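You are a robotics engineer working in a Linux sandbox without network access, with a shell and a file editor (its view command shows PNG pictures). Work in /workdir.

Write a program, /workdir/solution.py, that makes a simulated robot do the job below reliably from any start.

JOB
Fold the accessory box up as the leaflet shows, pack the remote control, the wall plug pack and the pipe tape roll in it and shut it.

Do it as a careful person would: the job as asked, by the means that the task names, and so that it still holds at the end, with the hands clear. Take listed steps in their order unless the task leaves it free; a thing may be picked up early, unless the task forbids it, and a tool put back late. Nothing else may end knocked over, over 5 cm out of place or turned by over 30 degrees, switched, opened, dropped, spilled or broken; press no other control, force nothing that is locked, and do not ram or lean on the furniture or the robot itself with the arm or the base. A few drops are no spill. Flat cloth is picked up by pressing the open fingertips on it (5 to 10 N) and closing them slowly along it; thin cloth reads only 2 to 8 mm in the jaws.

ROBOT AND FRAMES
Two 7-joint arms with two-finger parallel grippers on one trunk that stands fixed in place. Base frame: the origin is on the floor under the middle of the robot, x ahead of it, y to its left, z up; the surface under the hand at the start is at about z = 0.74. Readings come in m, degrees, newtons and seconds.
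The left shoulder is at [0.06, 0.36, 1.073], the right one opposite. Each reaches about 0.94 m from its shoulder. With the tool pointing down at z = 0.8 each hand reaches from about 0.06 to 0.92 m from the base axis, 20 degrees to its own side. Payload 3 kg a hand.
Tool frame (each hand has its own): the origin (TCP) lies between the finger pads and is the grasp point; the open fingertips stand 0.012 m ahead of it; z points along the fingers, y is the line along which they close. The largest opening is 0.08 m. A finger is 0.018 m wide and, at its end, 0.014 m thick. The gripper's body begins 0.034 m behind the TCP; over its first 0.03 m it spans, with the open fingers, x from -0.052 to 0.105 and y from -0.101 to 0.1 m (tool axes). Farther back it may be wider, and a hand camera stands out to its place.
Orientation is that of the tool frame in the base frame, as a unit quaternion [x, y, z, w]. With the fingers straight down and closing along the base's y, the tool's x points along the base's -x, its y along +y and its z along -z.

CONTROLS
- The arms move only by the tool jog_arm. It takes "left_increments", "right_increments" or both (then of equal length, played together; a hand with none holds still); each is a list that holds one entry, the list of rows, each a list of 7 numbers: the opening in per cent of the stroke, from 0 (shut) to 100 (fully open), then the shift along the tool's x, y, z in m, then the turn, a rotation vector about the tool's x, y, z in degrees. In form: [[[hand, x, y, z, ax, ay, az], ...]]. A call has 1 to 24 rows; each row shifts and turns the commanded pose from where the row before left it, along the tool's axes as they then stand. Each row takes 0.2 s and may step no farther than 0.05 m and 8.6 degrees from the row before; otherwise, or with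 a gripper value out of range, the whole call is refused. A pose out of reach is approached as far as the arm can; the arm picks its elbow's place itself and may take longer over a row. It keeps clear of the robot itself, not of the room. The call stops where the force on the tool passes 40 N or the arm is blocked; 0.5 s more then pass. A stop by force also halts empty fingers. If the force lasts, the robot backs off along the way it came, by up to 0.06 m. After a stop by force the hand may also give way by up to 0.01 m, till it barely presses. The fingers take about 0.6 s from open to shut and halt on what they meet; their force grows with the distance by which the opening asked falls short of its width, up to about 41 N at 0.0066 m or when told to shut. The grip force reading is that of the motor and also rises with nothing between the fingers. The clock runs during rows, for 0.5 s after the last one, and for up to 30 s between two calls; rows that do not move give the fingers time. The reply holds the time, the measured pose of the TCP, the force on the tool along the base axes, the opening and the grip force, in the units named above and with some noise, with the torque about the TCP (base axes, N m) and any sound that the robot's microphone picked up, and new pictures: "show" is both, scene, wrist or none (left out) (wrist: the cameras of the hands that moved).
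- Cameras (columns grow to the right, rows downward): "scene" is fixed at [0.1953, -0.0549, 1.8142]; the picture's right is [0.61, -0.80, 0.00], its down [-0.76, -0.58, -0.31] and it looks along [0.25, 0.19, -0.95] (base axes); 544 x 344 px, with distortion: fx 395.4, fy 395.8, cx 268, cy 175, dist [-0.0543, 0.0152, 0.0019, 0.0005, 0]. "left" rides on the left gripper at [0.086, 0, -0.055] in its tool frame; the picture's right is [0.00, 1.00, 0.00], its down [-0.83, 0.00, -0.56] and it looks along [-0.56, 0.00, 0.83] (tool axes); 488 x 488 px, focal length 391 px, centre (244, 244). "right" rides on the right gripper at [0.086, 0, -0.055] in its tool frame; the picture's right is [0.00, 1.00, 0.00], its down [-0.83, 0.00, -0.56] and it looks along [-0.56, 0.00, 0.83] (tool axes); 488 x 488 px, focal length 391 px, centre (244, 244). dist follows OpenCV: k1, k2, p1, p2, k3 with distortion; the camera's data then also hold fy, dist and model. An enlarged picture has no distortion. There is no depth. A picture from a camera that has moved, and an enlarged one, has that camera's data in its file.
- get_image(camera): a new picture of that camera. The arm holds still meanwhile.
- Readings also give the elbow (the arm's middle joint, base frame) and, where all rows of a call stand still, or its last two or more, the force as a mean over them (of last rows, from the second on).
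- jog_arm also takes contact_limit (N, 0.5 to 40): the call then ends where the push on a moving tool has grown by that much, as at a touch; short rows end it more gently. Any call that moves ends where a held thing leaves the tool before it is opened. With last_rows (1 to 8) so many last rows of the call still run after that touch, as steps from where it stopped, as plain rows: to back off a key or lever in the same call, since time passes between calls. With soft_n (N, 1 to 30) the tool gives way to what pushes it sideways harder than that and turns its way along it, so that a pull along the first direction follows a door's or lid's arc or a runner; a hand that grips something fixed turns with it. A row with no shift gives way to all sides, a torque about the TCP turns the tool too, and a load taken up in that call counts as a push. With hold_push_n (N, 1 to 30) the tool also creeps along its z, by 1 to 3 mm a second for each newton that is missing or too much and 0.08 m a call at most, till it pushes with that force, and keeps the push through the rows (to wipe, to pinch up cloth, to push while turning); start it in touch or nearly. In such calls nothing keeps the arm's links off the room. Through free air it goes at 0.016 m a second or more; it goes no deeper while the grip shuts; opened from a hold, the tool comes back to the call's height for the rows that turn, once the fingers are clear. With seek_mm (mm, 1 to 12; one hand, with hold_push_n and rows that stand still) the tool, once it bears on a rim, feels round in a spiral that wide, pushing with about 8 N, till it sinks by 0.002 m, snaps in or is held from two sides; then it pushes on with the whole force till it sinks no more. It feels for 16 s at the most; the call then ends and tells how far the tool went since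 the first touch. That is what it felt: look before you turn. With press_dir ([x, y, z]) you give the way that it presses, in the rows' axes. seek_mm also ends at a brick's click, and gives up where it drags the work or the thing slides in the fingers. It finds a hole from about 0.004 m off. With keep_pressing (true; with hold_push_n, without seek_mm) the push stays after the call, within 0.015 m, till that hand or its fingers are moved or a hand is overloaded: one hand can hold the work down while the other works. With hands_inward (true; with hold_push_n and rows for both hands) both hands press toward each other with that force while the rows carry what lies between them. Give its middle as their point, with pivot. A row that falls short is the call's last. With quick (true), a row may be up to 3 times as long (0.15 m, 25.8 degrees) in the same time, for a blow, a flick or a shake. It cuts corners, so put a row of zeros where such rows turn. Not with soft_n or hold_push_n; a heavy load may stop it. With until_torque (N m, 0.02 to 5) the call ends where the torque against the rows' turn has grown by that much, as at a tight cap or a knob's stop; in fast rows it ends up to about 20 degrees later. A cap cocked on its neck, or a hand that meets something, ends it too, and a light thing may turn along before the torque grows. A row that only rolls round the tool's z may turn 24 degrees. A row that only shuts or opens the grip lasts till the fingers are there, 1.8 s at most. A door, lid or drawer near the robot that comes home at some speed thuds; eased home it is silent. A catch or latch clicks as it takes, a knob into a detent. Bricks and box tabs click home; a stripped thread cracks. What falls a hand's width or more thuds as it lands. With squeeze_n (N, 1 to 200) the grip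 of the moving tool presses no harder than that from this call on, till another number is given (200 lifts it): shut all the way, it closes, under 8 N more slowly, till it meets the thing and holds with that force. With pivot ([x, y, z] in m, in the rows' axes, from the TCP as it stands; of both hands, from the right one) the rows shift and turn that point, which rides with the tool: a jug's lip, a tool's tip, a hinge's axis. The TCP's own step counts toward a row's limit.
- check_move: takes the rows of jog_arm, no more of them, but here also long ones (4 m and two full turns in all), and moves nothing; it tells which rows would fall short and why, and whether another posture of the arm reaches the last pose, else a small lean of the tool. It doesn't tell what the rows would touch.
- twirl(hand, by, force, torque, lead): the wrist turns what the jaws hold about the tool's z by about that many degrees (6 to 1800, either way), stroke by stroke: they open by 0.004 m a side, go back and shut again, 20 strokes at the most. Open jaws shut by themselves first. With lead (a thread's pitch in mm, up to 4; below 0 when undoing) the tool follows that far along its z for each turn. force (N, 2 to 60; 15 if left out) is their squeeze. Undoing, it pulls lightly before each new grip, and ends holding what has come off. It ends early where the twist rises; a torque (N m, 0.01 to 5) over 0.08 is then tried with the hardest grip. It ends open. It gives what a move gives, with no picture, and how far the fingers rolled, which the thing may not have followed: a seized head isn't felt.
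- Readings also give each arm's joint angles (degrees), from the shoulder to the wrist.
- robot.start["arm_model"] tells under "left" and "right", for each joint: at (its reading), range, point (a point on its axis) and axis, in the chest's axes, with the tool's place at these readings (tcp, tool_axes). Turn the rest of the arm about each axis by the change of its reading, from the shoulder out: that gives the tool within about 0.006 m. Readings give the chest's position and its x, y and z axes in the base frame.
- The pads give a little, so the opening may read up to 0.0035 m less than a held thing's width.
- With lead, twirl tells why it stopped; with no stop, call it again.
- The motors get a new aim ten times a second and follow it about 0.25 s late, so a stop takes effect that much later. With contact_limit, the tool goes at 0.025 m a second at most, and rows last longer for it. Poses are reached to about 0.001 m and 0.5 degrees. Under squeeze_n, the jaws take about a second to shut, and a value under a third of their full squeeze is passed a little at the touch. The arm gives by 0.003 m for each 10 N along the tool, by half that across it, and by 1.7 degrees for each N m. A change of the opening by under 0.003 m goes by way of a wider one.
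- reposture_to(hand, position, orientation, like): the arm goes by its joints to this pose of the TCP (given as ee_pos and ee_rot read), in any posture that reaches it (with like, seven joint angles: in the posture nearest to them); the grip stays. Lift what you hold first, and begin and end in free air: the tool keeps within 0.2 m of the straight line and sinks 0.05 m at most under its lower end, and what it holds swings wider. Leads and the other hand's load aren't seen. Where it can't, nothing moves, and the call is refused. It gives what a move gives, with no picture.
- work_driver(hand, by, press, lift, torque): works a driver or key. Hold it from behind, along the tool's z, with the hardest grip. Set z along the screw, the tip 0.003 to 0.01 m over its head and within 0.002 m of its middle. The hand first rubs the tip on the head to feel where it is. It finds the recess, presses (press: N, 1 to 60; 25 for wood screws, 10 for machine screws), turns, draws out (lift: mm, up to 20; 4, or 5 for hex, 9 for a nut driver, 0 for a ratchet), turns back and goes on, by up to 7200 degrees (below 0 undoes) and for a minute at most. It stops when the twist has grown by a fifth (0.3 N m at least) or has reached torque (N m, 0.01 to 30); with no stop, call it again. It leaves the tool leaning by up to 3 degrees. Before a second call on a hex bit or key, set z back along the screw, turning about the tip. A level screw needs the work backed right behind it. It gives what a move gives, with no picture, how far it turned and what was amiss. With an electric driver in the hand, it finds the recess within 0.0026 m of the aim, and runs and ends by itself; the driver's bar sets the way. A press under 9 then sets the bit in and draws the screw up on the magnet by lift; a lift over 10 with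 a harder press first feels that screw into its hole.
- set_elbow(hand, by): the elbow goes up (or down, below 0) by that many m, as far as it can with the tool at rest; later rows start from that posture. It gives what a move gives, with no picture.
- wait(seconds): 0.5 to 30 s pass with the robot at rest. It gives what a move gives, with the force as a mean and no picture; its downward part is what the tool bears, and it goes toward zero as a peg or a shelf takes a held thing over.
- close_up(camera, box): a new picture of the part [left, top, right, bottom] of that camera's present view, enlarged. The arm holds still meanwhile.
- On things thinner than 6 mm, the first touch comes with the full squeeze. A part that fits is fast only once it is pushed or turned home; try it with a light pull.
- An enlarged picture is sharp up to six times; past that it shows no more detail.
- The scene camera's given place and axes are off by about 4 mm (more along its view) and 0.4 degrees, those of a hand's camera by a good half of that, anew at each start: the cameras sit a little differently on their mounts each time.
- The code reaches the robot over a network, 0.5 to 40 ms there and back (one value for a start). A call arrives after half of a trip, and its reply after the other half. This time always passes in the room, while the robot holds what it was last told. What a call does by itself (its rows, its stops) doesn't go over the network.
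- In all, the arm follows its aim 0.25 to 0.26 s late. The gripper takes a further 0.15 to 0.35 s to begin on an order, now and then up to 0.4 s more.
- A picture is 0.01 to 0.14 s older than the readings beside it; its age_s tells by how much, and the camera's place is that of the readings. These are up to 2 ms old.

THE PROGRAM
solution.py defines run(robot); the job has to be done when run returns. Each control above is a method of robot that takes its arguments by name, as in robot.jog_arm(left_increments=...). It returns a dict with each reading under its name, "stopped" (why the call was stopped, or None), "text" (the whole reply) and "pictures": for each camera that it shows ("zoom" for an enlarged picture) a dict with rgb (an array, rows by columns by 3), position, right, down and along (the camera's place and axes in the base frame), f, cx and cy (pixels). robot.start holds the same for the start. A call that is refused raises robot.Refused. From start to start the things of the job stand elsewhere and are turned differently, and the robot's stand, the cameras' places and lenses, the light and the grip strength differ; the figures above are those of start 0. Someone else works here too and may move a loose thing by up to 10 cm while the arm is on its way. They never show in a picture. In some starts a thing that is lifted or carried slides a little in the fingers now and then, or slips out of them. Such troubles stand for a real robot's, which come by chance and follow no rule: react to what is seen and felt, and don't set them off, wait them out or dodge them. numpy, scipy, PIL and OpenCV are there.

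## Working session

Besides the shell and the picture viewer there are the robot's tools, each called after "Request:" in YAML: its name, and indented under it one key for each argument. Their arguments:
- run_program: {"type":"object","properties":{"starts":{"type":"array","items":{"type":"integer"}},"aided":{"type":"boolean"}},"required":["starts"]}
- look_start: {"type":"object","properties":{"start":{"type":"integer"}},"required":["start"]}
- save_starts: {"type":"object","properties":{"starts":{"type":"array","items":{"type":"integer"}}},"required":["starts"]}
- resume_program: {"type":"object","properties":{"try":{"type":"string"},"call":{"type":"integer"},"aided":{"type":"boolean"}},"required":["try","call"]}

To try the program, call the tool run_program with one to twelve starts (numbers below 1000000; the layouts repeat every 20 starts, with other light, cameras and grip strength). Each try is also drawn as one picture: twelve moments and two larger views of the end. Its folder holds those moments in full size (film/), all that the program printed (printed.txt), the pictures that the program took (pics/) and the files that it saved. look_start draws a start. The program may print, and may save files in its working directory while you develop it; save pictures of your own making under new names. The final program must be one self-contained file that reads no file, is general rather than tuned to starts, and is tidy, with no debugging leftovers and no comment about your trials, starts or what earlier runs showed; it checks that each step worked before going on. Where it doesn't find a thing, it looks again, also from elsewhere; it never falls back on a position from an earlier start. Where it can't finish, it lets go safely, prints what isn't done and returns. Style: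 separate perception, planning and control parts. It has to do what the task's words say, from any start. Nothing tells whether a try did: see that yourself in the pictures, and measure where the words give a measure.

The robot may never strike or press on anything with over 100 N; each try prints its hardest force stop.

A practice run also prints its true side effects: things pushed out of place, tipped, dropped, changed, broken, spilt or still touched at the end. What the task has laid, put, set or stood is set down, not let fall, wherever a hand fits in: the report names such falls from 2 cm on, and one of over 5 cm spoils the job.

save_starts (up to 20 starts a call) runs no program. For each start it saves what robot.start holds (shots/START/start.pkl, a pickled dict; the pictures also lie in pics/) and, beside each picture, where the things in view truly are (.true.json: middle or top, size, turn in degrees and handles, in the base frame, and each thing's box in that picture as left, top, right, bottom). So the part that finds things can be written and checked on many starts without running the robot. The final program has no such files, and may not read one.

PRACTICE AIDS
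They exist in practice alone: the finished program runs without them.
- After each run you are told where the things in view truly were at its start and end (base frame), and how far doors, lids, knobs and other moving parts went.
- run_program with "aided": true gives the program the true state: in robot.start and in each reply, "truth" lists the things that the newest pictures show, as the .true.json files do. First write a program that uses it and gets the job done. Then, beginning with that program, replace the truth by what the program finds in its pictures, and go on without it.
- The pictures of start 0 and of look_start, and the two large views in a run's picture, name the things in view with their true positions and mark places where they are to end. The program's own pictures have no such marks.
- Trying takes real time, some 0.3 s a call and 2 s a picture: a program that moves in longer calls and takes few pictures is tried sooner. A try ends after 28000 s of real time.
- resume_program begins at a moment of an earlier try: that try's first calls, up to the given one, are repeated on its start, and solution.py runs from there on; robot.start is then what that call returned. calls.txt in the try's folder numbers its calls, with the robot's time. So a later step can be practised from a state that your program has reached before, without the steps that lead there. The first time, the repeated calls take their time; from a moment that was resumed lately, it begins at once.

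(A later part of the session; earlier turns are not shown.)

```bash
cd /workdir/dev; cat src/10_geometry.py src/30_plan.py
```

```text
"""Folds a roll-end mailer box from its blank, packs three accessories in it and shuts it.

Plans are written in the box frame, in millimetres and degrees: the origin lies on the table under the
middle of the box's base, u runs toward the lid, v to the left and w up. A slope is an angle from the u axis
toward the w axis. Poses in the robot's base frame are in metres.
"""
from collections import namedtuple

import cv2
import numpy as np
from scipy.optimize import least_squares
from scipy.spatial.transform import Rotation

# ======================================================================================================
# Geometry
# ======================================================================================================

LEFT, RIGHT = 1, -1
HAND = {LEFT: 'left', RIGHT: 'right'}
TIP_AHEAD = 0.012
FULL_OPENING = 80.0
HALF_FINGER, FINGER_CORNER = 9.0, 0.3

Pose = namedtuple('Pose', 'position axes opening')      # of the TCP, in the base frame
Aim = namedtuple('Aim', 'tip axes opening', defaults=(None,))       # of the fingertips, in a Frame


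class Failed(Exception):
    """A step could not be done."""


class Unseen(Failed):
    """The pictures do not show what is sought."""


def vec(*values):
    return np.array(values, float)


def turn(axis, degrees):
    return Rotation.from_euler(axis, degrees, degrees=True).as_matrix()


def sin(degrees):
    return np.sin(np.radians(degrees))


def cos(degrees):
    return np.cos(np.radians(degrees))


def wrap(degrees, period=360.0):
    return (degrees + period / 2) % period - period / 2


def heading(slope):
    return vec(cos(slope), 0, sin(slope))


def steps(first, last, step):
    """Evenly spaced values after first, up to and including last."""
    count = max(1, int(np.ceil(abs(last - first) / step)))
    return np.linspace(first, last, count + 1)[1:]


class Frame:
    """A level frame on the table."""

    def __init__(self, origin, yaw=0.0):
        self.origin = np.array(origin, float)
        self.yaw = float(yaw)
        self.axes = turn('z', yaw)

    def to_world(self, points):
        return self.origin + np.asarray(points, float) @ self.axes.T / 1000

    def to_local(self, points):
        return (np.asarray(points, float) - self.origin) @ self.axes * 1000

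    def shifted(self, u=0.0, v=0.0, w=0.0, yaw=0.0):
        return Frame(self.to_world((u, v, w)), self.yaw + yaw)

    def distance(self, other):
        return float(np.linalg.norm(self.to_local(other.origin)[:2]))

    def pose(self, aim):
        axes = self.axes @ aim.axes
        return Pose(self.to_world(aim.tip) - TIP_AHEAD * axes[:, 2], axes, aim.opening)

    def aim(self, pose):
        return Aim(self.to_local(pose.position + TIP_AHEAD * pose.axes[:, 2]), self.axes.T @ pose.axes, pose.opening)


ROOM = Frame((0, 0, 0))
TABLE = Frame((0.46, 0, 0.74))              # about the middle of the table, till the blank is found


# ======================================================================================================
# The things of the job
# ======================================================================================================

HALF_DEPTH, HALF_WIDTH, WALL = 61.5, 103.3, 62.0
LID, TUCK = 120.5, 56.5
EAR_CREASE, WING_CREASE = 100.3, 92.5
CARD = 3.0
MID_CARD = CARD / 2

Panel = namedtuple('Panel', 'parent hinge axis outline')
Item = namedtuple('Item', 'width length height')

REMOTE, PLUGS, TAPE = 'remote control', 'wall plug pack', 'pipe tape roll'
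ITEMS = {REMOTE: Item(44, 135, 18), PLUGS: Item(70, 45, 22), TAPE: Item(50, 50, 25)}


def blank_panels():
    """The panels as they lie in the flat blank, each after the one that it is creased to."""
    def oblong(u0, u1, v0, v1):
        return [(u0, v0), (u1, v0), (u1, v1), (u0, v1)]

    def panel(parent, hinge, axis, outline, scale=(1, 1)):
        outline = np.array(outline, float) * scale
        return Panel(parent, vec(*hinge, MID_CARD), vec(*axis, 0), np.c_[outline, np.full(len(outline), MID_CARD)])
    notch = [(-123.5 + 11 * cos(angle), 11 * sin(angle)) for angle in range(90, -91, -45)]
    panels = {
        'base': panel(None, (0, 0), (0, 1), oblong(-HALF_DEPTH, HALF_DEPTH, -HALF_WIDTH, HALF_WIDTH)),
        'front wall': panel('base', (-HALF_DEPTH, 0), (0, 1), oblong(-123.5, -HALF_DEPTH, -100.5, 100.5) + notch),
        'back wall': panel('base', (HALF_DEPTH, 0), (0, -1), oblong(HALF_DEPTH, 124, -100.5, 100.5)),
        'lid': panel('back wall', (124, 0), (0, -1), oblong(124, 244.5, -WING_CREASE, WING_CREASE)),
        'tuck': panel('lid', (244.5, 0), (0, -1), [(244.5, -87), (283, -87), (296, -80), (301, -66),
                                                   (301, 66), (296, 80), (283, 87), (244.5, 87)])}
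    ear = [(64.5, 100.5), (122, 100.5), (120, 132), (106, 157), (67, 157), (64.5, 154)]
    wing = [(128, 92.5), (140, 118), (158, 135), (178, 146), (219, 146), (238, 92.5)]
    for side, name in HAND.items():
        for part, parent, crease, outline, ahead in (
                ('front ear', 'front wall', EAR_CREASE, ear, -1),
                ('back ear', 'back wall', EAR_CREASE, ear, 1),
                ('wing', 'lid', WING_CREASE, wing, 1),
                ('outer wall', 'base', HALF_WIDTH, oblong(-62.5, 62.5, HALF_WIDTH, 166.5), 1),
                ('wall top', f'{name} outer wall', 166.5, oblong(-58.5, 58.5, 166.5, 172.5), 1),
                ('inner wall', f'{name} wall top', 172.5, [(-58.5, 172.5), (58.5, 172.5), (56, 234), (-56, 234)], 1)):
            panels[f'{name} {part}'] = panel(parent, (0, side * crease), (side, 0), outline, (ahead, side))
    return panels


PANELS = blank_panels()
BLANK_CORNERS = np.vstack([panel.outline for panel in PANELS.values()])


def panel_places(folds):
    """For each panel, the rotation and offset that take it from the flat blank to its place in the box frame."""
    places = {None: (np.eye(3), np.zeros(3))}
    for name, panel in PANELS.items():
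        rotation, offset = places[panel.parent]
        bend = cv2.Rodrigues(panel.axis * np.radians(folds[name]))[0]
        places[name] = rotation @ bend, offset + rotation @ (panel.hinge - bend @ panel.hinge)
    return places


# ======================================================================================================
# Planning
# ======================================================================================================

HOLD_AT, HOLD_INSIDE_WING = 70.0, 48.0      # how far from the middle a hand holds the front wall
HOLD_HEIGHT = 28.0
LIFT_AT = 30.0                              # how far from the middle a finger lifts the front wall
CLEAR = 140.0                               # fingertips at this height are clear of the walls
HAND_ROOM = 115.0                           # how far from the box a hand must be to reach down to the table
DRAWN = 25.0                                # how much nearer the box lands after its back wall is folded
OVERVIEWS = (240.0, 390.0, 160.0)           # how far to each side the hands look over the table
LOOKOUTS = ((10, 230, 320), (70, 270, 370), (-20, 190, 270))        # from where the left hand looks at the box
OVER_TUCK = (130, 230, 330)                 # from here the open lid's tuck flap stands out against the table
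LID_UP, LID_WIDE = 85.0, 35.0               # slopes of the lid
FRONT_CREASE, BACK_CREASE = vec(-HALF_DEPTH, 0, MID_CARD), vec(HALF_DEPTH, 0, MID_CARD)
OPEN_CREASE = vec(66.9, 0, 63.3)            # the lid's crease while the back wall leans out
SHUT_CREASE = vec(61.5, 0, 63.5)

# The angle to which a fold springs back, and the angles between which it will do.
Fold = namedtuple('Fold', 'rest least most', defaults=(180,))
FRONT_WALL, BACK_WALL, EAR = Fold(66, 55), Fold(68, 55), Fold(92, 72)
SIDE_WALL, UPRIGHT_WALL, WING = Fold(90, 80), Fold(85, 76), Fold(96, 84)
TUCK_BENT, TUCK_IN = Fold(56, 42), Fold(85, 42)
LID_BACK, LID_FORWARD, LID_SHUT = Fold(-47, -90, -30), Fold(18, 5), Fold(94, 82)
CURLED_SIDE = {'outer wall': 47, 'wall top': 52, 'inner wall': 35}
LOCKED_SIDE = {'outer wall': 90, 'wall top': 80, 'inner wall': 99, 'front ear': 90, 'back ear': 90}

# Joint angles near which each kind of work begins; the two arms are mirror images.
PINNING_POSTURE = (15, 20, 10, 120, 40, 60, 90)
HOLDING_POSTURE = (5, -10, 25, 160, 23, 28, -80)
NEAR_POSTURE = (22, -13, 8, 162, 4, 30, 26)
SIDEWAYS_POSTURE = (-31, 33, 39, 126, 24, 27, -115)
RAISING_POSTURE = (-22, -8, 30, 160, 58, 38, -133)

Packing = namedtuple('Packing', 'bite spin lean tip')
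PACKING = {REMOTE: Packing(9, 90, -8, (0, 0, 29)),
           PLUGS: Packing(11, 0, 0, (-20, -28, 24)),
           TAPE: Packing(10, 0, 0, (-20, 39, 28))}


def side_of(point):
    """The hand on whose side of the robot a point lies."""
    return LEFT if point[1] > 0 else RIGHT


def upright_posture(spin):
    return [20, 15, 10, 135, -5, 30, 40 - spin]


def attitude(side, spin=0.0, out=0.0, away=0.0, swing=0.0):
    """Tool axes of a hand that points down with its camera toward the robot, then is turned.

    spin rolls the camera toward the hand's own side, out leans the wrist to that side, away leans it away
    from the robot, and swing turns the leaning hand about the vertical in the same sense as spin.
    """
    return (turn('z', -side * swing) @ turn('y', away) @ turn('x', -side * out) @ turn('z', -side * spin)
            @ np.diag([-1.0, 1.0, -1.0]))


def moved(aim, u=0.0, v=0.0, w=0.0):
    return aim._replace(tip=np.asarray(aim.tip, float) + (u, v, w))


def lookout(side, place):
    """A hand high beside the box, its camera facing the box."""
    return Aim(vec(1, side, 1) * place, attitude(side, spin=90), FULL_OPENING)


def overview(side, v):
    """A hand high over the near edge of the table, its camera facing ahead."""
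    return Aim((-90, side * v, 370), attitude(side, away=8), FULL_OPENING)


def work_place(blank, far_limit):
    """Where the box is folded: ahead of the chest, and within the depth of table that the blank covers."""
    near_limit = blank.to_world(BLANK_CORNERS)[:, 0].min()
    return Frame((max(np.clip(far_limit - 0.215, 0.44, 0.46), near_limit + 0.075), 0, blank.origin[2]))


def swinging_place(place, far_limit):
    """Where the back wall is folded: as near the work place as the lid, which still lies flat, allows."""
    return Frame((min(place.origin[0], far_limit - 0.315), *place.origin[1:]))


# -- front and back wall -------------------------------------------------------------------------------

def facing_side(blank):
    """The hand toward which the front wall faces."""
    return side_of(blank.to_world((-400, 0, 0)))


def front_edge(angle):
    """The lower corner of the front wall's free edge."""
    return vec(-HALF_DEPTH - WALL * cos(angle) - sin(angle), 0, MID_CARD + WALL * sin(angle) - cos(angle))


def at_front_edge(side, w):
    return Aim(vec(-138, side * LIFT_AT, w), attitude(side, away=2), 0)


def pinning_base(side, w):
    """A shut hand that leans out of the way of the one that lifts the front wall."""
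    return Aim(vec(48, -side * LIFT_AT, w), attitude(side, spin=-90, out=40, swing=45), 0)


def pinning_back(side, u, v, w):
    return Aim(vec(u, side * v, w), attitude(side, spin=180, away=20, out=12), 0)


def over_front_wall(side, u, v, w, opening=None):
    return Aim(vec(u, side * v, w), attitude(side, spin=90, out=5), opening)


def before_front_wall(side, angle):
    """A shut hand that pushes the front wall up."""
    if angle <= 75:
        return Aim((-HALF_DEPTH - WALL * cos(angle) - 10.5, side * LIFT_AT, WALL * sin(angle) - 14),
                   attitude(side, away=2))
    tip = (-HALF_DEPTH - 48 * cos(angle) - 10.5, side * (LIFT_AT + np.interp(angle, (95, 120), (0, 12))),
           MID_CARD + 48 * sin(angle) + np.interp(angle, (75, 110), (0, 4)))
    return Aim(tip, attitude(side, out=np.interp(angle, (75, 110), (0, 14)), away=np.interp(angle, (75, 120), (0, -8))))


def holding(side, at, lean=0.0, crease=FRONT_CREASE):
    """A hand that has the front wall in its jaws, the wall leaning away from the robot."""
    out = 7 if at > (HOLD_AT + HOLD_INSIDE_WING) / 2 else 2
    tip = crease + HOLD_HEIGHT * heading(90 - lean) + (0, side * at, 0)
    return Aim(tip, attitude(side, spin=90, out=out, away=lean))


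def swung(side, at, angle):
    """The holding hand has swung the base up about the back wall's crease; about the upright it presses down."""
    short = np.interp(angle, (70, 100, 112, 128, 132), (0, 5, 5, 1, 0))
    crease = BACK_CREASE + (2 * HALF_DEPTH - short) * heading(180 - angle)
    return holding(side, at, swing_lean(angle), crease)


def swung_back(side, at, angle):
    """The same on the way back, on which the box is drawn nearer."""
    crease = BACK_CREASE - (np.interp(angle, (100, 135), (DRAWN, 0)), 0, 0) + 2 * HALF_DEPTH * heading(180 - angle)
    return holding(side, at, swing_lean(angle), crease)


def swing_lean(angle):
    return np.interp(angle, (90, 120, 130), (0, 30, 35))


def tipped_back(point, pitch):
    """Where a point of the box is when the box is tipped back about the back wall's crease."""
    return BACK_CREASE + turn('y', pitch) @ (point - BACK_CREASE)


def tipping(side, at, pitch):
    return holding(side, at, pitch, tipped_back(FRONT_CREASE, pitch))


def lowering(side, at, aim):
    """The way on which a holding hand sets the box down from the aim; the short last steps land it gently."""
    lean = np.degrees(np.arctan2(-aim.axes[0, 2], -aim.axes[2, 2]))
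    u, _, w = aim.tip - HOLD_HEIGHT * heading(90 - lean) - BACK_CREASE
    first = max(1.0, np.degrees(np.arctan2(w, -u)))
    low = min(first, 4.0)
    return [holding(side, at, lean * angle / first,
                    BACK_CREASE + np.interp(angle, (0, first), (2 * HALF_DEPTH, np.hypot(u, w))) * heading(180 - angle))
            for angle in (*steps(first, low, 6), *steps(low, 0, 1))]


# -- ears and wings ------------------------------------------------------------------------------------

def peg(side, place, axes):
    """An open hand that has the tip of its inner finger at the place."""
    return Aim(np.asarray(place, float) + side * 47 * axes[:, 1], axes, FULL_OPENING)


def at_front_ear(side, angle):
    off = 9 * abs(cos(angle)) + 7 * abs(sin(angle)) + MID_CARD
    return peg(side, (-HALF_DEPTH + 40 * sin(angle) - off * cos(angle),
                      side * (EAR_CREASE + 40 * cos(angle) + off * sin(angle)), 36), attitude(side))


def at_back_ear(side, angle, slope):
    """An open hand that folds an ear of the back wall, which stands at the slope."""
    def blend(*values):
        return np.interp(angle, (-20, 10, 45, 75, 105, 135), values)
    axes = attitude(side, spin=blend(97, 78, 50, 22, 0, -3), out=blend(31, 28, 24, 19, 5, 0),
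                    away=blend(0, -5, -11, -10, -10, -5))
    radius, off = blend(42, 40, 41, 44, 44, 41), blend(14, 15, 15, 13, 12, 11)
    place = (vec(HALF_DEPTH, side * (EAR_CREASE + radius * cos(angle) + off * sin(angle)), 0)
             + blend(35, 32, 31, 32, 32, 35) * heading(slope)
             + (radius * sin(angle) - off * cos(angle)) * heading(slope + 90))
    return peg(side, place, axes)


def wing_pitch(angle):
    """How far the box is tipped back while a wing is folded, so that the hand need not lean."""
    return np.interp(angle, (45, 105, 135), (0, 10, 12))


def at_wing(side, angle):
    """An open hand that folds a wing, touching it low so that the lid itself hardly bends."""
    def blend(*values):
        return np.interp(angle, (-20, 10, 45, 75, 105, 135, 165, 180), values)
    axes = attitude(side, spin=blend(97, 70, 45, 24, 2, -4, -6, -6), out=blend(33, 28, 24, 20, 11, 2, 0, 0),
                    away=blend(2, 0, -2, -6, -9, -8, -8, -6))
    slope = LID_UP - wing_pitch(angle) + blend(0, 3, 3, 0, -3, -9, -15, -21)
    radius, off = 42, blend(24, 22, 17, 17, 16, 15, 12, 12)
    place = (tipped_back(OPEN_CREASE, wing_pitch(angle)) + 57 * heading(slope)
             + (radius * sin(angle) - off * cos(angle)) * heading(slope + 90)
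             + (0, side * (WING_CREASE + radius * cos(angle) + off * sin(angle)), 0))
    return peg(side, place, axes)


# -- side walls ----------------------------------------------------------------------------------------

def beside_box(side, u, v, w):
    return Aim((u, side * v, w), attitude(side, spin=90, out=28), 0)


def under_side_flap(side, angle, reach=132.5):
    """A shut hand that bears the side flap's edge without sliding along it."""
    def blend(*values):
        return np.interp(angle, (45, 60, 72, 85), values)
    tip = (blend(-47, -40, -20, 0), side * (HALF_WIDTH + reach * cos(angle) + blend(2, -2, 9, 22.5)),
           MID_CARD + reach * sin(angle) - blend(13.5, 23, 33, 34))
    return Aim(tip, attitude(side, spin=blend(90, 90, 48, 0), out=blend(28, 28, 22, 15)), 0)


def behind_wing(side, slope, v=126.0):
    """A shut hand that pushes back wall and lid forward by a wing that is still flat."""
    return beside_box(side, HALF_DEPTH + 138 * cos(slope) + 28, v, 138 * sin(slope))


def straddling(side, v, w, opening, lean):
    """A hand astride a side wall, the lower edge of its inner pad at v and w."""
    axes = attitude(side, out=lean)
    return Aim(vec(0, side * v, w) + side * opening / 2 * axes[:, 1], axes, opening)


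def rolling_straight_flap(side):
    """The inner finger's way over the top of a flap that stands upright before it."""
    return [straddling(side, v, w, 56, 15) for v, w in ((120, 105), (100, 104), (82, 96), (68, 83), (60, 68))]


def rolling_curled_flap(side):
    """The same for a flap that was rolled before and has sprung back; the lean keeps the outer finger low."""
    way = (175, 78, 40), (100, 78, 40), (78, 78, 40), (66, 76, 35), (60, 68, 20)
    return [straddling(side, v, w, 56, lean) for v, w, lean in way]


def closing_on_side_wall(side):
    way = (59, 45, 50, 12), (66, 35, 42, 8), (76, 28, 31, 4), (84, 27, 22, 0), (84, 27, 22, 0)
    return [straddling(side, *stage) for stage in way]


def astride_side_wall(side, w, opening=None):
    return Aim(vec(0, side * EAR_CREASE, w), attitude(side), opening)


# -- lid -----------------------------------------------------------------------------------------------

def on_tuck(side, lid, tuck, reach=24.0):
    """A hand that has the tuck flap between its jaws; lid and tuck are their slopes."""
    tip = OPEN_CREASE + LID * heading(lid) + reach * heading(tuck) + (0, side * 45, 0)
    return Aim(tip, attitude(side, spin=90, out=15, away=90 - tuck))


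def hooking(side, edge, opening):
    """An open hand, its jaws along u, that has the lower edge of its far pad at the given place."""
    return Aim(edge + (-opening / 2, side * 35, 0), attitude(side, spin=90, out=15), opening)


def astride_tuck(side, slope):
    """The jaws stand on both sides of the tuck flap of a lid that rests at the slope."""
    return hooking(side, OPEN_CREASE + LID * heading(slope) + 20 * heading(slope + 56) + (30, 0, 0),
                   np.interp(slope, (40, 60), (60, FULL_OPENING)))


def behind_tuck(side, slope, opening=50.0):
    """The far finger leads the lid to the slope by the outside of the tuck flap."""
    tuck = slope + np.interp(slope, (40, 88), (56, 64))
    crease = OPEN_CREASE - (np.interp(slope, (40, 65), (0, 4)), 0, 0)
    lever = np.interp(slope, (88, 115), (24, 28))
    rolled = 14 * max(0.0, sin(tuck - 180))
    edge = crease + LID * heading(slope) + lever * heading(tuck) + (3 + rolled) * heading(tuck - 90)
    return hooking(side, edge, opening)


def claw(side, gape, lean=40.0):
    """An open hand with one finger on the lid, which gapes by that angle, and one behind the back wall."""
    slope = 180 - gape
    behind = np.interp(gape, (24, 34, 45), (2, 1.5, 11))
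    reach = min(80.0, (FULL_OPENING * cos(lean) - behind) / cos(min(gape, 60)))
    near = SHUT_CREASE + reach * heading(slope) + (MID_CARD + 14 * max(0.0, sin(gape - lean))) * heading(slope - 90)
    return Aim(near + FULL_OPENING / 2 * heading(-lean) + (0, side * 35, 0),
               attitude(side, spin=90, out=10, away=lean), FULL_OPENING)


def before_tuck(side, gape, bend, off=0.0):
    """A shut hand that bends the tuck flap from outside while the claw backs the box."""
    slope = 180 - gape + bend
    axes = attitude(side, out=15, away=-13)
    touch = (SHUT_CREASE + (6, side * 15, 0) + LID * heading(180 - gape) + 34 * heading(slope)
             + (MID_CARD + off) * heading(slope - 90))
    return Aim(touch + 9 * axes[:, 0] - side * 14 * axes[:, 1], axes, 0)


def away_from_tuck(side):
    """The way from the tuck flap to where that hand waits, clear of the lid and of its own shoulder."""
    return [Aim((u, side * v, w), attitude(side), 0) for u, v, w in ((-92, 125, 115), (-35, 215, 140))]


# -- accessories ---------------------------------------------------------------------------------------

Grasp = namedtuple('Grasp', 'side spin lean width')


def grasp_axes(grasp):
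    """Leaning about the line along which the jaws close keeps their pads upright."""
    return attitude(grasp.side, grasp.spin) @ turn('y', grasp.lean)


def over_item(grasp, w, opening=None):
    return Aim(vec(0, 0, w), grasp_axes(grasp), opening)


def grip_height(name):
    return ITEMS[name].height - PACKING[name].bite


def packing_ways(side, name):
    """The aims that bring an accessory over the box, into it and to its place, and the hand out again."""
    packing = PACKING[name]
    u, v, w = packing.tip
    ways = ([(-30, side * 200, 92), (u - 15, 0.8 * v, 92)],
            [(u, 0.8 * v, 80), (u, 0.8 * v, 50), (u, v, 44)],
            [(u, v, w)],
            [(u, v, 45), (u - 5, 0.8 * v, 90), (-30, side * 200, 130)])
    return [[Aim(tip, attitude(side, packing.spin, away=packing.lean)) for tip in way] for way in ways]


def footprint(name, spot):
    """Points round an accessory that lies at the spot."""
    item = ITEMS[name]
    return spot.to_world([(u * item.width / 2, v * item.length / 2, 0) for u in (-1, 0, 1) for v in (-1, 0, 1)])


def in_the_way(name, spot, blank, place, far_limit):
    """Whether an accessory lies where the blank or the hands will pass."""
    points, between = footprint(name, spot), swinging_place(place, far_limit)
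    for share in np.linspace(0, 1, 12):
        frame = Frame(blank.origin + share * (between.origin - blank.origin), (1 - share) * blank.yaw)
        u, v, _ = frame.to_local(points).T
        if np.any((u > -110) & (u < 85) & (abs(v) < 252) | (u < 315) & (abs(v) < 165)):
            return True
    u, v, _ = place.to_local(points).T
    return bool(np.any((u > -110) & (u < 130) & (abs(v) < 275) | (u < 300) & (abs(v) < 175)))


def lies_in(box, spot, least_u=12 - HALF_DEPTH):
    u, v, _ = box.to_local(spot.origin)
    return least_u < u < HALF_DEPTH - 12 and abs(v) < HALF_WIDTH - 15


def box_stand(spot, place):
    """Where the open box leaves a hand room to grasp at the spot: at its place, or else out to the other side."""
    u, v, _ = place.to_local(spot.origin)
    gap = np.hypot(max(0.0, -HALF_DEPTH - u, u - 120), max(0.0, abs(v) - HALF_WIDTH))
    return place if gap > HAND_ROOM else place.shifted(v=-side_of(spot.origin) * HAND_ROOM)


def parking_spot(spot, others, place, crowded):
    """The nearest free spot far out on the accessory's own side of the table, where it is easy to grasp."""
    def cost(free):
        return crowded(free), free.distance(spot) + sum(10 * max(0.0, 150 - free.distance(other)) for other in others)
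    return min((Frame(place.to_world((u, side_of(spot.origin) * v, 0)), spot.yaw)
                for u in range(30, 220, 20) for v in (400, 440, 480)), key=cost)


def grasps(name, spot, for_packing):
    """The grasps that suit an accessory, the preferred ones first."""
    item, side = ITEMS[name], side_of(spot.origin)

    def spin(yaw, middle):
        return middle + wrap(side * (90 - yaw) - middle, 180)
    if name == TAPE:
        ways = [(0, item.width)]
    else:
        ways = [(spin(spot.yaw, 0.85 * PACKING[name].spin), item.width)]
    if name == PLUGS and not for_packing:
        ways.insert(0, (spin(spot.yaw + 90, 0), item.length))
    return [Grasp(side, way, lean, width) for lean in ((0,) if for_packing else (0, -15, 15, 30))
            for way, width in ways]


def crowding(grasp, spot, shoulder, far_limit):
    """By how many mm a grasp brings the wrist too near its shoulder or the hand beyond the free table."""
    axes = grasp_axes(grasp)
    wrist = spot.origin - 0.22 * axes[:, 2]
    cramped = 0.325 - np.linalg.norm((wrist - shoulder)[:2])
    body = spot.origin[0] - 0.046 * axes[0, 2] + 0.1 * abs(axes[0, 1]) + 0.02 * abs(axes[0, 0])
    return 1000 * max(0.0, cramped, body - max(far_limit, spot.origin[0] + 0.02) - 0.02)
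```

```bash
cd /workdir/dev; cat src/25_eyes.py; cat src/90_dev.py
```

```text
# ======================================================================================================
# Perception
# ======================================================================================================

CARD_TINT = 0.22            # card is redder than the table by more than this, as a log of red over blue
MOUNT_ERROR = np.array([2.5, 2.5, 3.5, 0.25, 0.25, 0.25])       # of a hand's camera: mm, then degrees
LEAST_FIT, LEAST_EDGE, LEAST_LIKENESS = 0.6, 0.33, 0.61         # to take the box, a flap or an accessory as seen
OPPONENT_COLOURS = np.array([(0.33, 1.4, 0.4), (0.33, -1.4, 0.4), (0.33, 0, -0.8)], np.float32)

# Points along the panels' outlines, in the flat blank: the panel's index, the place, the way along the outline.
Rim = namedtuple('Rim', 'panel point along')


def blank_rim(spacing=7.0):
    samples = []
    for index, panel in enumerate(PANELS.values()):
        for start, end in zip(panel.outline, np.roll(panel.outline, -1, axis=0)):
            length = np.linalg.norm(end - start)
            count = max(1, round(length / spacing))
            samples += [(index, start + (end - start) * share, (end - start) / length)
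                        for share in (np.arange(count) + 0.5) / count]
    return Rim(*map(np.array, zip(*samples)))


RIM = blank_rim()


def hand_spheres(reply, name):
    """Centres and radii (m) of spheres that enclose a hand and its forearm."""
    tcp, axes = np.array(reply[name + '_ee_pos']), Rotation.from_quat(reply[name + '_ee_rot']).as_matrix()
    half = 500 * reply[name + '_gripper_width']
    spheres = [(0, sign * (half + y), z, radius) for sign in (-1, 1)
               for y, z, radius in ((7, 4, 16), (9, -10, 17), (14, -26, 19))]
    spheres += [(0, y, z, 30) for y in range(-80, 81, 20) for z in (-55, -80)]
    spheres += [(-35, 0, -62, 30), (50, 0, -65, 25), (86, 0, -55, 24), (0, 0, -125, 58), (0, 0, -170, 68)]
    spheres = np.array(spheres, float) / 1000
    forearm = np.linspace(tcp - 0.22 * axes[:, 2], reply[name + '_elbow'], 8)
    return np.vstack([tcp + spheres[:, :3] @ axes.T, forearm]), np.r_[spheres[:, 3], np.full(len(forearm), 0.085)]


def pick(image, pixels):
    """The values of an image at pixels between its own; pixels is an array of rows of (column, row)."""
    pixels = np.clip(pixels, -1000, 2000).astype(np.float32)
    return cv2.remap(image, pixels.reshape(len(pixels), -1, 2), None, cv2.INTER_LINEAR).reshape(pixels.shape[:-1])


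class View:
    """A picture of a hand's camera."""

    def __init__(self, reply, side, correction, neutral):
        picture = reply['pictures'][HAND[side]]
        self.side, self.rgb = side, picture['rgb']
        self.focal, self.centre = picture['f'], vec(picture['cx'], picture['cy'])
        self.given = np.array(picture['position']), np.array([picture['right'], picture['down'], picture['along']])
        self.correct(correction)
        light = np.log(cv2.GaussianBlur(self.rgb.astype(np.float32), (0, 0), 0.7) + 8)
        self.shade = light.mean(axis=2)
        self.tint = light[..., 0] - light[..., 2]
        self.clear = self._clear_of_hands(reply)
        self.neutral = float(np.percentile(self.tint[self.clear > 0], 30)) if neutral is None else neutral
        self.card = np.clip((self.tint - self.neutral) / CARD_TINT * 2 - 2, -1, 1) * self.clear

    def correct(self, correction):
        """Takes the camera to sit off its given place and axes by that much."""
        position, axes = self.given
        self.position = position + correction[:3] @ axes / 1000
        self.axes = cv2.Rodrigues(np.radians(correction[3:]))[0] @ axes

    def project(self, points):
        local = (points - self.position) @ self.axes.T
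        return self.centre + self.focal * local[..., :2] / np.maximum(local[..., 2:], 0.02)

    def aimed_at(self, height):
        """The point at that height which lies in the middle of the picture."""
        return self.position + self.axes[2] * (height - self.position[2]) / min(self.axes[2, 2], -0.3)

    def _clear_of_hands(self, reply):
        clear = np.zeros(self.tint.shape, np.float32)
        clear[3:-3, 3:-3] = 1
        for name in HAND.values():
            for centre, radius in zip(*hand_spheres(reply, name)):
                depth = (centre - self.position) @ self.axes[2]
                if depth > 2.5 * radius:
                    column, row = self.project(centre)
                    cv2.circle(clear, (round(column), round(row)), round(1.15 * self.focal * radius / depth), 0, -1)
        return clear


class Shape:
    """The card as it would stand at a frame and with given fold angles."""

    def __init__(self, frame, folds):
        self.frame = frame
        self.places = list(panel_places(folds).values())[1:]

    def rim(self, chosen=slice(None), face=0.0):
        """Points of the rim, on the card's one or other face, in the base frame."""
        rotations, offsets = (np.array(part)[RIM.panel[chosen]] for part in zip(*self.places))
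        points = RIM.point[chosen] + np.multiply.outer(face, (0, 0, MID_CARD))
        return self.frame.to_world(np.einsum('nij,nj->ni', rotations, points) + offsets)

    def across_rim(self, view):
        """Where the rim lies in a view, and the directions across it."""
        rotations = np.array([rotation for rotation, _ in self.places])[RIM.panel]
        points = self.rim()
        pixels = view.project(points)
        along = view.project(points + np.einsum('nij,nj->ni', rotations, RIM.along) @ self.frame.axes.T / 1000) - pixels
        return pixels, along[:, ::-1] * (1, -1) / np.maximum(np.linalg.norm(along, axis=1, keepdims=True), 0.25)

    def mask(self, view, shrink=1, faces=(0,)):
        """The pixels of a view that the card covers."""
        mask = np.zeros(view.card[::shrink, ::shrink].shape, np.uint8)
        for panel, (rotation, offset) in zip(PANELS.values(), self.places):
            for face in faces:
                corners = self.frame.to_world((panel.outline + (0, 0, face * MID_CARD)) @ rotation.T + offset)
                cv2.fillPoly(mask, [np.round(view.project(corners) * 8 / shrink).astype(np.int32)], 1, shift=3)
        return mask

    def outline(self, view):
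        """The rim's points that stand out against the background: their indices, faces and outward directions."""
        mask = self.mask(view, faces=(-1, 0, 1)).astype(np.float32)
        pixels, across = self.across_rim(view)
        outward = across * np.sign(pick(mask, pixels - 4 * across) - pick(mask, pixels + 4 * across))[:, None]
        face = np.sign(np.sum((view.project(self.rim(face=np.ones(len(pixels)))) - pixels) * outward, axis=1))
        pixels = view.project(self.rim(face=face))
        seen = ((pick(mask, pixels + 1.7 * outward) < 0.3) & (pick(mask, pixels + 4 * outward) < 0.1)
                & (pick(mask, pixels - 3 * outward) > 0.9) & (pick(view.clear, pixels) > 0.9))
        return np.flatnonzero(seen), face[seen], outward[seen]

    def in_sight(self, view, points):
        """Which of the points no panel hides from the view."""
        eye, points = self.frame.to_local(view.position), self.frame.to_local(points)
        free = np.ones(len(points), bool)
        for panel, (rotation, offset) in zip(PANELS.values(), self.places):
            start, ends = (eye - offset) @ rotation - (0, 0, MID_CARD), (points - offset) @ rotation - (0, 0, MID_CARD)
            behind = (start[2] * ends[:, 2] < 0) & (abs(ends[:, 2]) > 2)
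            hits = (start + (ends - start) * start[2] / np.where(behind, start[2] - ends[:, 2], 1)[:, None])[:, :2]
            free &= ~(behind & np.all((hits > panel.outline.min(0)[:2]) & (hits < panel.outline.max(0)[:2]), axis=1))
        return free


def bent(folds, names, changes):
    return {**folds, **{name: folds[name] + change for name, change in zip(names, changes)}}


def overlap(views, shape):
    """How many more pixels of card than of background a shape covers."""
    return sum(4 * float(np.sum(view.card[::2, ::2] * shape.mask(view, 2))) for view in views)


def edge_strength(views, shape, name):
    """How well the pictures show an edge, with card on both sides of it, along the free rim of a panel."""
    panel, strengths = PANELS[name], []
    free = ((RIM.panel == list(PANELS).index(name))
            & (np.linalg.norm(np.cross(RIM.point - panel.hinge, panel.axis), axis=1) > 12))
    for view in views:
        pixels, across = (part[free] for part in shape.across_rim(view))
        profiles = pixels[:, None] + np.arange(-3, 4)[:, None] * across[:, None]
        strength = np.ptp(pick(view.shade, profiles), axis=1) * np.all(pick(view.card, profiles[:, ::6]) > 0, axis=1)
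        strengths += list(strength[shape.in_sight(view, shape.rim(free)) & (pick(view.clear, pixels) > 0.9)])
    return np.sum(np.tanh(np.array(strengths) / 0.3)) / (len(strengths) + 4)


def card_edges(view, shape, reach):
    """Finds the card's edge within reach of a shape's outline.

    Gives the outline's points that have an edge, with how far out it lies, and which of all points those are.
    """
    chosen, face, outward = shape.outline(view)
    if not len(chosen):
        return (chosen, face, outward, np.zeros(0)), np.zeros(0, bool)
    pixels = view.project(shape.rim(chosen, face))
    offsets = np.arange(-reach - 2, reach + 2.1, 0.5)
    profiles = pixels[:, None] + offsets[:, None] * outward[:, None]
    tint = np.minimum(pick(view.tint, profiles) - view.neutral, 3 * CARD_TINT)
    drop = (tint[:, :-6] - tint[:, 6:]) * pick(view.clear, profiles[:, 6:])
    best = np.argmax(drop * np.exp(-0.3 * (offsets[3:-3] / reach) ** 2), axis=1)
    near_best = abs(offsets[3:-3] - offsets[3 + best, None]) < 2.1
    peak = np.maximum(drop - 0.6 * drop.max(axis=1, keepdims=True), 0) * near_best
    found = (drop[np.arange(len(best)), best] > 0.6 * CARD_TINT) & (peak.sum(axis=1) > 0)
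    offset = (peak @ offsets[3:-3])[found] / peak.sum(axis=1)[found]
    return (chosen[found], face[found], outward[found], np.sum(pixels * outward, axis=1)[found] + offset), found


def centred_grid(columns, rows, spacing):
    return np.meshgrid(*((np.arange(count) + 0.5 - count / 2) * spacing for count in (columns, rows)))


def item_template(name, scale):
    """An accessory's top as it looks from above, with a margin of table; scale is in mm a pixel."""
    def patch(colour, u, v, width, length):
        image[(abs(across - u) < width / 2) & (abs(up - v) < length / 2)] = colour
    item, fine = ITEMS[name], 4
    columns, rows = (round((size + 8) / scale) for size in item[:2])
    across, up = centred_grid(columns * fine, rows * fine, scale / fine)
    image = np.full((*across.shape, 3), 150, np.float32)
    if name == REMOTE:
        patch((225, 225, 222), 0, 0.5, 42.5, item.length)
        patch((160, 178, 155), 0, 39, 34, 42.5)
        patch((115, 128, 112), 0, 39, 21, 13.5)
        for v in (5.3, -12.5, -30.5, -48.7):
            for u in (-9.5, 9.5):
                patch((205, 103, 54) if u < 0 < v else (158, 161, 170), u, v, 13, 8.2)
    elif name == PLUGS:
        image[:] = (105, 110, 125)
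        patch((215, 215, 215), 0, 0, item.width, item.length)
        for place in ((0, 12.5, 60, 6.5), (0, 0, 60, 6.5), (-13, -12.7, 8, 11), (0, -12.7, 8, 4), (13, -12.7, 8, 11)):
            patch((125, 135, 160), *place)
    else:
        for radius, colour in ((item.width / 2, (205, 195, 165)), (14, (125, 90, 50)), (12.5, (65, 50, 35))):
            image[np.hypot(across, up) < radius] = colour
    return cv2.resize(image, (columns, rows), interpolation=cv2.INTER_AREA)


def match_item(view, name, frame, reach, scale):
    """The best match of an accessory that lies turned like the frame and within reach of it: likeness and frame."""
    def detail(image):
        image = image @ OPPONENT_COLOURS
        return image - cv2.GaussianBlur(image, (0, 0), 8 / scale, borderType=cv2.BORDER_REPLICATE)
    blur = max(1.5, 0.6 * scale)
    template = detail(cv2.GaussianBlur(item_template(name, scale), (0, 0), blur / scale))
    half = round(reach / scale)
    u, v = centred_grid(template.shape[1] + 2 * half, template.shape[0] + 2 * half, scale)
    pixels = view.project(frame.to_world(np.dstack([u, v, np.full(u.shape, ITEMS[name].height)])))
    pixels = np.clip(pixels, -1000, 2000).astype(np.float32)
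    smooth = cv2.GaussianBlur(view.rgb, (0, 0), blur * view.focal / 1000 / np.linalg.norm(view.position - frame.origin))
    top = cv2.remap(smooth, pixels, None, cv2.INTER_LINEAR, borderMode=cv2.BORDER_REPLICATE)
    likeness = cv2.matchTemplate(detail(top.astype(np.float32)), template, cv2.TM_CCOEFF_NORMED)
    window = np.full(template.shape[:2], 1 / template[..., 0].size, np.float32)
    clear = cv2.matchTemplate(cv2.remap(view.clear, pixels, None, cv2.INTER_NEAREST), window, cv2.TM_CCORR)
    likeness[clear < 0.8] = 0
    _, best, _, (column, row) = cv2.minMaxLoc(likeness)
    return best, frame.shifted((column - half) * scale, (row - half) * scale)


class Eyes:
    """Finds the box and the accessories in the pictures of the two hand cameras."""

    def __init__(self):
        self.corrections = {side: np.zeros(6) for side in HAND}
        self.neutrals = dict.fromkeys(HAND)

    def views(self, replies):
        views = [View(reply, side, self.corrections[side], self.neutrals[side]) for reply in replies for side in HAND]
        self.neutrals = {view.side: view.neutral for view in views[:2]}
        return views

    def find_box(self, replies, near, folds, free=()):
        """Where the box stands and how the free panels are folded; it is sought near the frame, then everywhere."""
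        views = self.views(replies)
        for search in (False, True):
            box, angles = self._cover(views, self._search(views, near, folds) if search else near, folds, free)
            box, angles, fit = self._align(views, box, angles, free)
            if fit > LEAST_FIT:
                break
        else:
            raise Unseen('the box is not seen')
        for name in free:
            if 'ear' in name or 'wing' in name:
                strength, angle = max((edge_strength(views, Shape(box, {**angles, name: angle}), name), angle)
                                      for angle in np.arange(30.0, 124, 2))
                angles[name] = angle if strength > LEAST_EDGE else min(angles[name], 45.0)
        return box, angles

    def calibrate(self, replies, box, folds, leeway):
        """Corrects the cameras' mounts so that all pictures agree on the box, whose height has a leeway in mm."""
        return self._align(self.views(replies), box, folds, (), leeway)[0]

    def find_item(self, replies, name, near, reach=None):
        """The frame of an accessory that lies within reach (mm) of the given one, else anywhere in view; or None."""
        def likeness(match):
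            return match[0] - 0.3 * np.linalg.norm(match[2].position - match[1].origin)
        matches = []
        for view in self.views(replies):
            middle = near.origin if reach else view.aimed_at(near.origin[2])
            matches += [(*match_item(view, name, Frame(middle, 90 + yaw), reach or 340, 2.5), view)
                        for yaw in ([0] if name == TAPE else range(0, 360, 8))]
        best, spot, view = max(matches, key=likeness)
        for step, scale in ((3, 1.0), (1, 0.5)):
            turns = [0] if name == TAPE else step * np.arange(-2, 3)
            best, spot = max((match_item(view, name, spot.shifted(yaw=yaw), 6 * scale, scale) for yaw in turns),
                             key=lambda match: match[0])
        return spot if best > LEAST_LIKENESS else None

    @staticmethod
    def _search(views, near, folds):
        """The frame, out of a coarse grid over the table, at which the panels fall on most card."""
        points = np.array([(corner + 2 * panel.outline.mean(0)) / 3 @ rotation.T + offset for panel, (rotation, offset)
                           in zip(PANELS.values(), Shape(ROOM, folds).places) for corner in panel.outline])
        origins = np.array([(x, y, near.origin[2])
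                            for x in np.arange(0.25, 0.68, 0.012) for y in np.arange(-0.26, 0.26, 0.012)])
        yaws = np.arange(-60, 61, 5)
        trials = (origins[:, None] + ROOM.shifted(yaw=yaw).to_world(points) for yaw in yaws)
        scores = [sum(pick(view.card, view.project(trial)).sum(axis=1) for view in views) for trial in trials]
        best_yaw, best_origin = np.unravel_index(np.argmax(scores), np.shape(scores))
        return Frame(origins[best_origin], yaws[best_yaw])

    @staticmethod
    def _cover(views, box, folds, free):
        """Shifts and folds the shape, one freedom at a time, till it covers the most card."""
        def shape(values):
            return box.shifted(*values[:2], 0, values[2]), bent(folds, free, values[3:])

        def gain(values):
            return overlap(views, Shape(*shape(values))) - 3 * np.abs(values).sum()
        values = np.zeros(3 + len(free))
        for shift, swing, count in ((8, 8, 8), (8, 6, 3), (4, 4, 2), (4, 2, 2), (2, 2, 1), (2, 1, 1)):
            for index, step in enumerate(np.diag([shift, shift, shift / 3] + [swing] * len(free))):
                most = count if index > 2 else 2
                values = max((values + times * step for times in range(-most, most + 1)), key=gain)
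        return shape(values)

    def _align(self, views, box, folds, free, leeway=None):
        """Fits the shape's outline to the card's edges, with leeway also its height and the cameras' mounts.

        Gives the frame, the fold angles and the share of the outline that lies on an edge.
        """
        def shape(values):
            if leeway:
                for view in views:
                    view.correct(values[-12:-6] if view.side == LEFT else values[-6:])
            return box.shifted(*values[:2], values[-13] if leeway else 0, values[2]), bent(folds, free, values[3:])

        def gaps(values):
            card = Shape(*shape(values))
            return np.concatenate([np.sum(view.project(card.rim(chosen, face)) * outward, axis=1) - edge
                                   for view, (chosen, face, outward, edge) in zip(views, edges)])
        spread, values = np.r_[10, 10, 3, np.full(len(free), 5)], np.zeros(3 + len(free))
        if leeway:
            spread = np.r_[spread, leeway, MOUNT_ERROR, MOUNT_ERROR]
            values = np.r_[values, 0, self.corrections[LEFT], self.corrections[RIGHT]]
        for reach in (12, 8, 5, 3, 3):
            edges, found = zip(*(card_edges(view, Shape(*shape(values)), reach) for view in views))
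            weights = 0.5 / np.sqrt(1 + (3 * gaps(values) / reach) ** 2)
            values = least_squares(lambda trial: np.r_[weights * gaps(trial), trial / spread], values,
                                   x_scale=spread, max_nfev=4).x
        if leeway:
            self.corrections = {LEFT: values[-12:-6], RIGHT: values[-6:]}
        fit = np.sum(abs(gaps(values)) < 2.5) / max(30, sum(map(len, found)))
        return (*shape(values), fit)




# ---- DEV: logging and dumps (not part of the final file) ----
import sys, pickle, traceback
DEV = {'job': None, 'n': 0, 'last': None, 'every': True}
_init, _take, _pictures, _attempt, _run, _look, _item = Job.__init__, Arms._call, Arms.pictures, Job.attempt, run, Job.look, Eyes.find_item


def dev_log(text, loud=False):
    if loud:
        print(text)
    if DEV['job'] is None or type(DEV['job'].arms.robot).__name__ != 'Fake':
        with open('log.txt', 'a') as f:
            f.write(text + '\n')


def dev_where():
    f, out = sys._getframe(), []
    while f:
        if isinstance(f.f_locals.get('self'), Job) and f.f_code.co_name not in ('go', 'jump', 'attempt', 'lift', 'sweep', 'dev_attempt', 'dev_step', 'dev_look', 'look_from_above', 'look', 'verify'):
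            out.append(f'{f.f_code.co_name}:{f.f_lineno - f.f_code.co_firstlineno}')
        f = f.f_back
    return out


def dev_init(self, robot):
    _init(self, robot)
    DEV['job'] = self


def dev_take(self, control, **arguments):
    before = {s: self.measured(s) for s in HAND}
    _take(self, control, **arguments)
    reply = self.reply
    job, T, where = DEV['job'], dev_truth(reply), dev_where()
    DEV['n'] += 1
    text = f"{DEV['n']:3d} {reply['time']:5.1f} {'<'.join(where[:2])}"
    frame = job.box
    short = lambda k: ''.join(w[0] for w in k.split())
    state = {}
    if 'accessory box' in T:
        b = T['accessory box']
        state['box'] = str(np.round(frame.to_local(b['centre'])).astype(int).tolist()).replace(' ', '') + f"y{wrap(dev_box(T).yaw - frame.yaw):.0f}" + (f"t{b['tilt']}" if b['tilt'] else '')
    for k, v in sorted(T.items()):
        if 'now' in v:
            state[short(k)] = f"={round(v['now'])}"
        elif k in ITEMS:
            state[short(k)] = str(np.round((frame if np.abs(frame.to_local(v['centre'])).max() < 150 else ROOM).to_local(v['centre'])).astype(int).tolist()).replace(' ', '') + f"y{v['yaw']:.0f}" + (f"t{v['tilt']}" if v.get('tilt') else '')
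    last = DEV['last'] = DEV['last'] or {}
    text += ' ' + ' '.join(k + v for k, v in state.items() if last.get(k, '=0') != v)
    last.update(state)
    for s in HAND:
        now = self.measured(s)
        if np.linalg.norm(now.position - before[s].position) > 0.0004 or abs(now.opening - before[s].opening) > 1 or np.linalg.norm(self.force(s, frame)) > 4:
            text += f" | {HAND[s][0]} {np.round(self.tip(s, frame), 1).tolist()} F{np.round(self.force(s, frame)).astype(int).tolist()} o{self.width(s):.1f}".replace(', ', ',')
            text += ' q' + ','.join(f'{x:.0f}' for x in reply[HAND[s] + '_joint angles'])
    if 'heard' in reply['text']:
        text += ' HEARD' + reply['text'].split('heard')[1][:60].split('\n')[0]
    if reply['stopped']:
        text += ' STOPPED ' + reply['stopped'][:90]
    dev_log(text, type(self.robot).__name__ == 'Fake' and DEV['every'])


def dev_pictures(self):
    reply = _pictures(self)
    job = DEV['job']
    if type(self.robot).__name__ != 'Fake':
        pickle.dump({'reply': {k: v for k, v in reply.items()}, 'where': dev_where(), 'box': (job.box.origin, job.box.yaw), 'folds': dict(job.folds),
                     'holder': job.holder, 'models': self.models, 'spots': {k: (v.origin, v.yaw) for k, v in job.spots.items()}},
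                    open(f"look_{DEV['n']:03d}.pkl", 'wb'))
    return reply


def dev_attempt(self, step, **k):
    def dev_step():
        try:
            return step()
        except Failed as e:
            dev_log(f"!!! FAIL {DEV['n']} {[x.name for x in traceback.extract_tb(e.__traceback__) if hasattr(Job, x.name)][-2:]} {str(e)[:100]}", True)
            raise
    return _attempt(self, dev_step, **k)


def dev_look(self, expected=()):
    try:
        return _look(self, expected)
    finally:
        T = dev_truth(self.arms.reply)
        text = f"{DEV['n']:3d} SEEN fit {DEV.get('fit', 1):.2f} " + ' '.join(
            f"{''.join(w[0] for w in k.split())} {self.folds[k]:.0f}/" + (f"{T[k]['now']:.0f}" if k in T else '?') for k in expected)
        if 'accessory box' in T:
            text += f" err {np.round(self.box.to_local(T['accessory box']['centre'])[:2], 1).tolist()} {wrap(dev_box(T).yaw - self.box.yaw):.1f}"
        dev_log(text)


def dev_item(self, replies, name, near, reach=None):
    spot = _item(self, replies, name, near, reach)
    t = dev_truth(replies[-1]).get(name) or dev_truth(replies[0]).get(name)
    dev_log(f"{DEV['n']:3d} ITEM {name} like {DEV.get('like', 1):.2f} " + (str(np.round(spot.to_local(t['centre'])[:2], 1).tolist()) if spot and t else str(spot and np.round(spot.origin, 3))))
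    return spot


def run(robot):
    if type(robot).__name__ == 'Fake':
        type(robot).tag = property(lambda s: ([w.split(':')[0] for w in dev_where() if w.split(':')[0] not in ('pin',)] or [''])[0])
    try:
        _run(robot)
    except Exception as e:
        dev_log(f"!!! ENDED {DEV['n']} {repr(e)[:130]} {[f'{x.name}:{x.lineno}' for x in traceback.extract_tb(e.__traceback__)][-6:]}", True)
        if type(robot).__name__ != 'Fake':
            DEV['job'].arms.pictures()


Job.__init__, Arms._call, Arms.pictures, Job.attempt, Job.look, Eyes.find_item = dev_init, dev_take, dev_pictures, dev_attempt, dev_look, dev_item
if hasattr(Eyes, '_align'):
    _align, _match = Eyes._align, match_item

    def dev_align(self, *a, **k):
        out = _align(self, *a, **k)
        DEV['fit'] = out[2]
        return out

    def match_item(*a, **k):
        out = _match(*a, **k)
        DEV['like'] = max(out[0], DEV.get('like', 0)) if a[-1] == 0.5 else 0
        return out
    Eyes._align = dev_align
```

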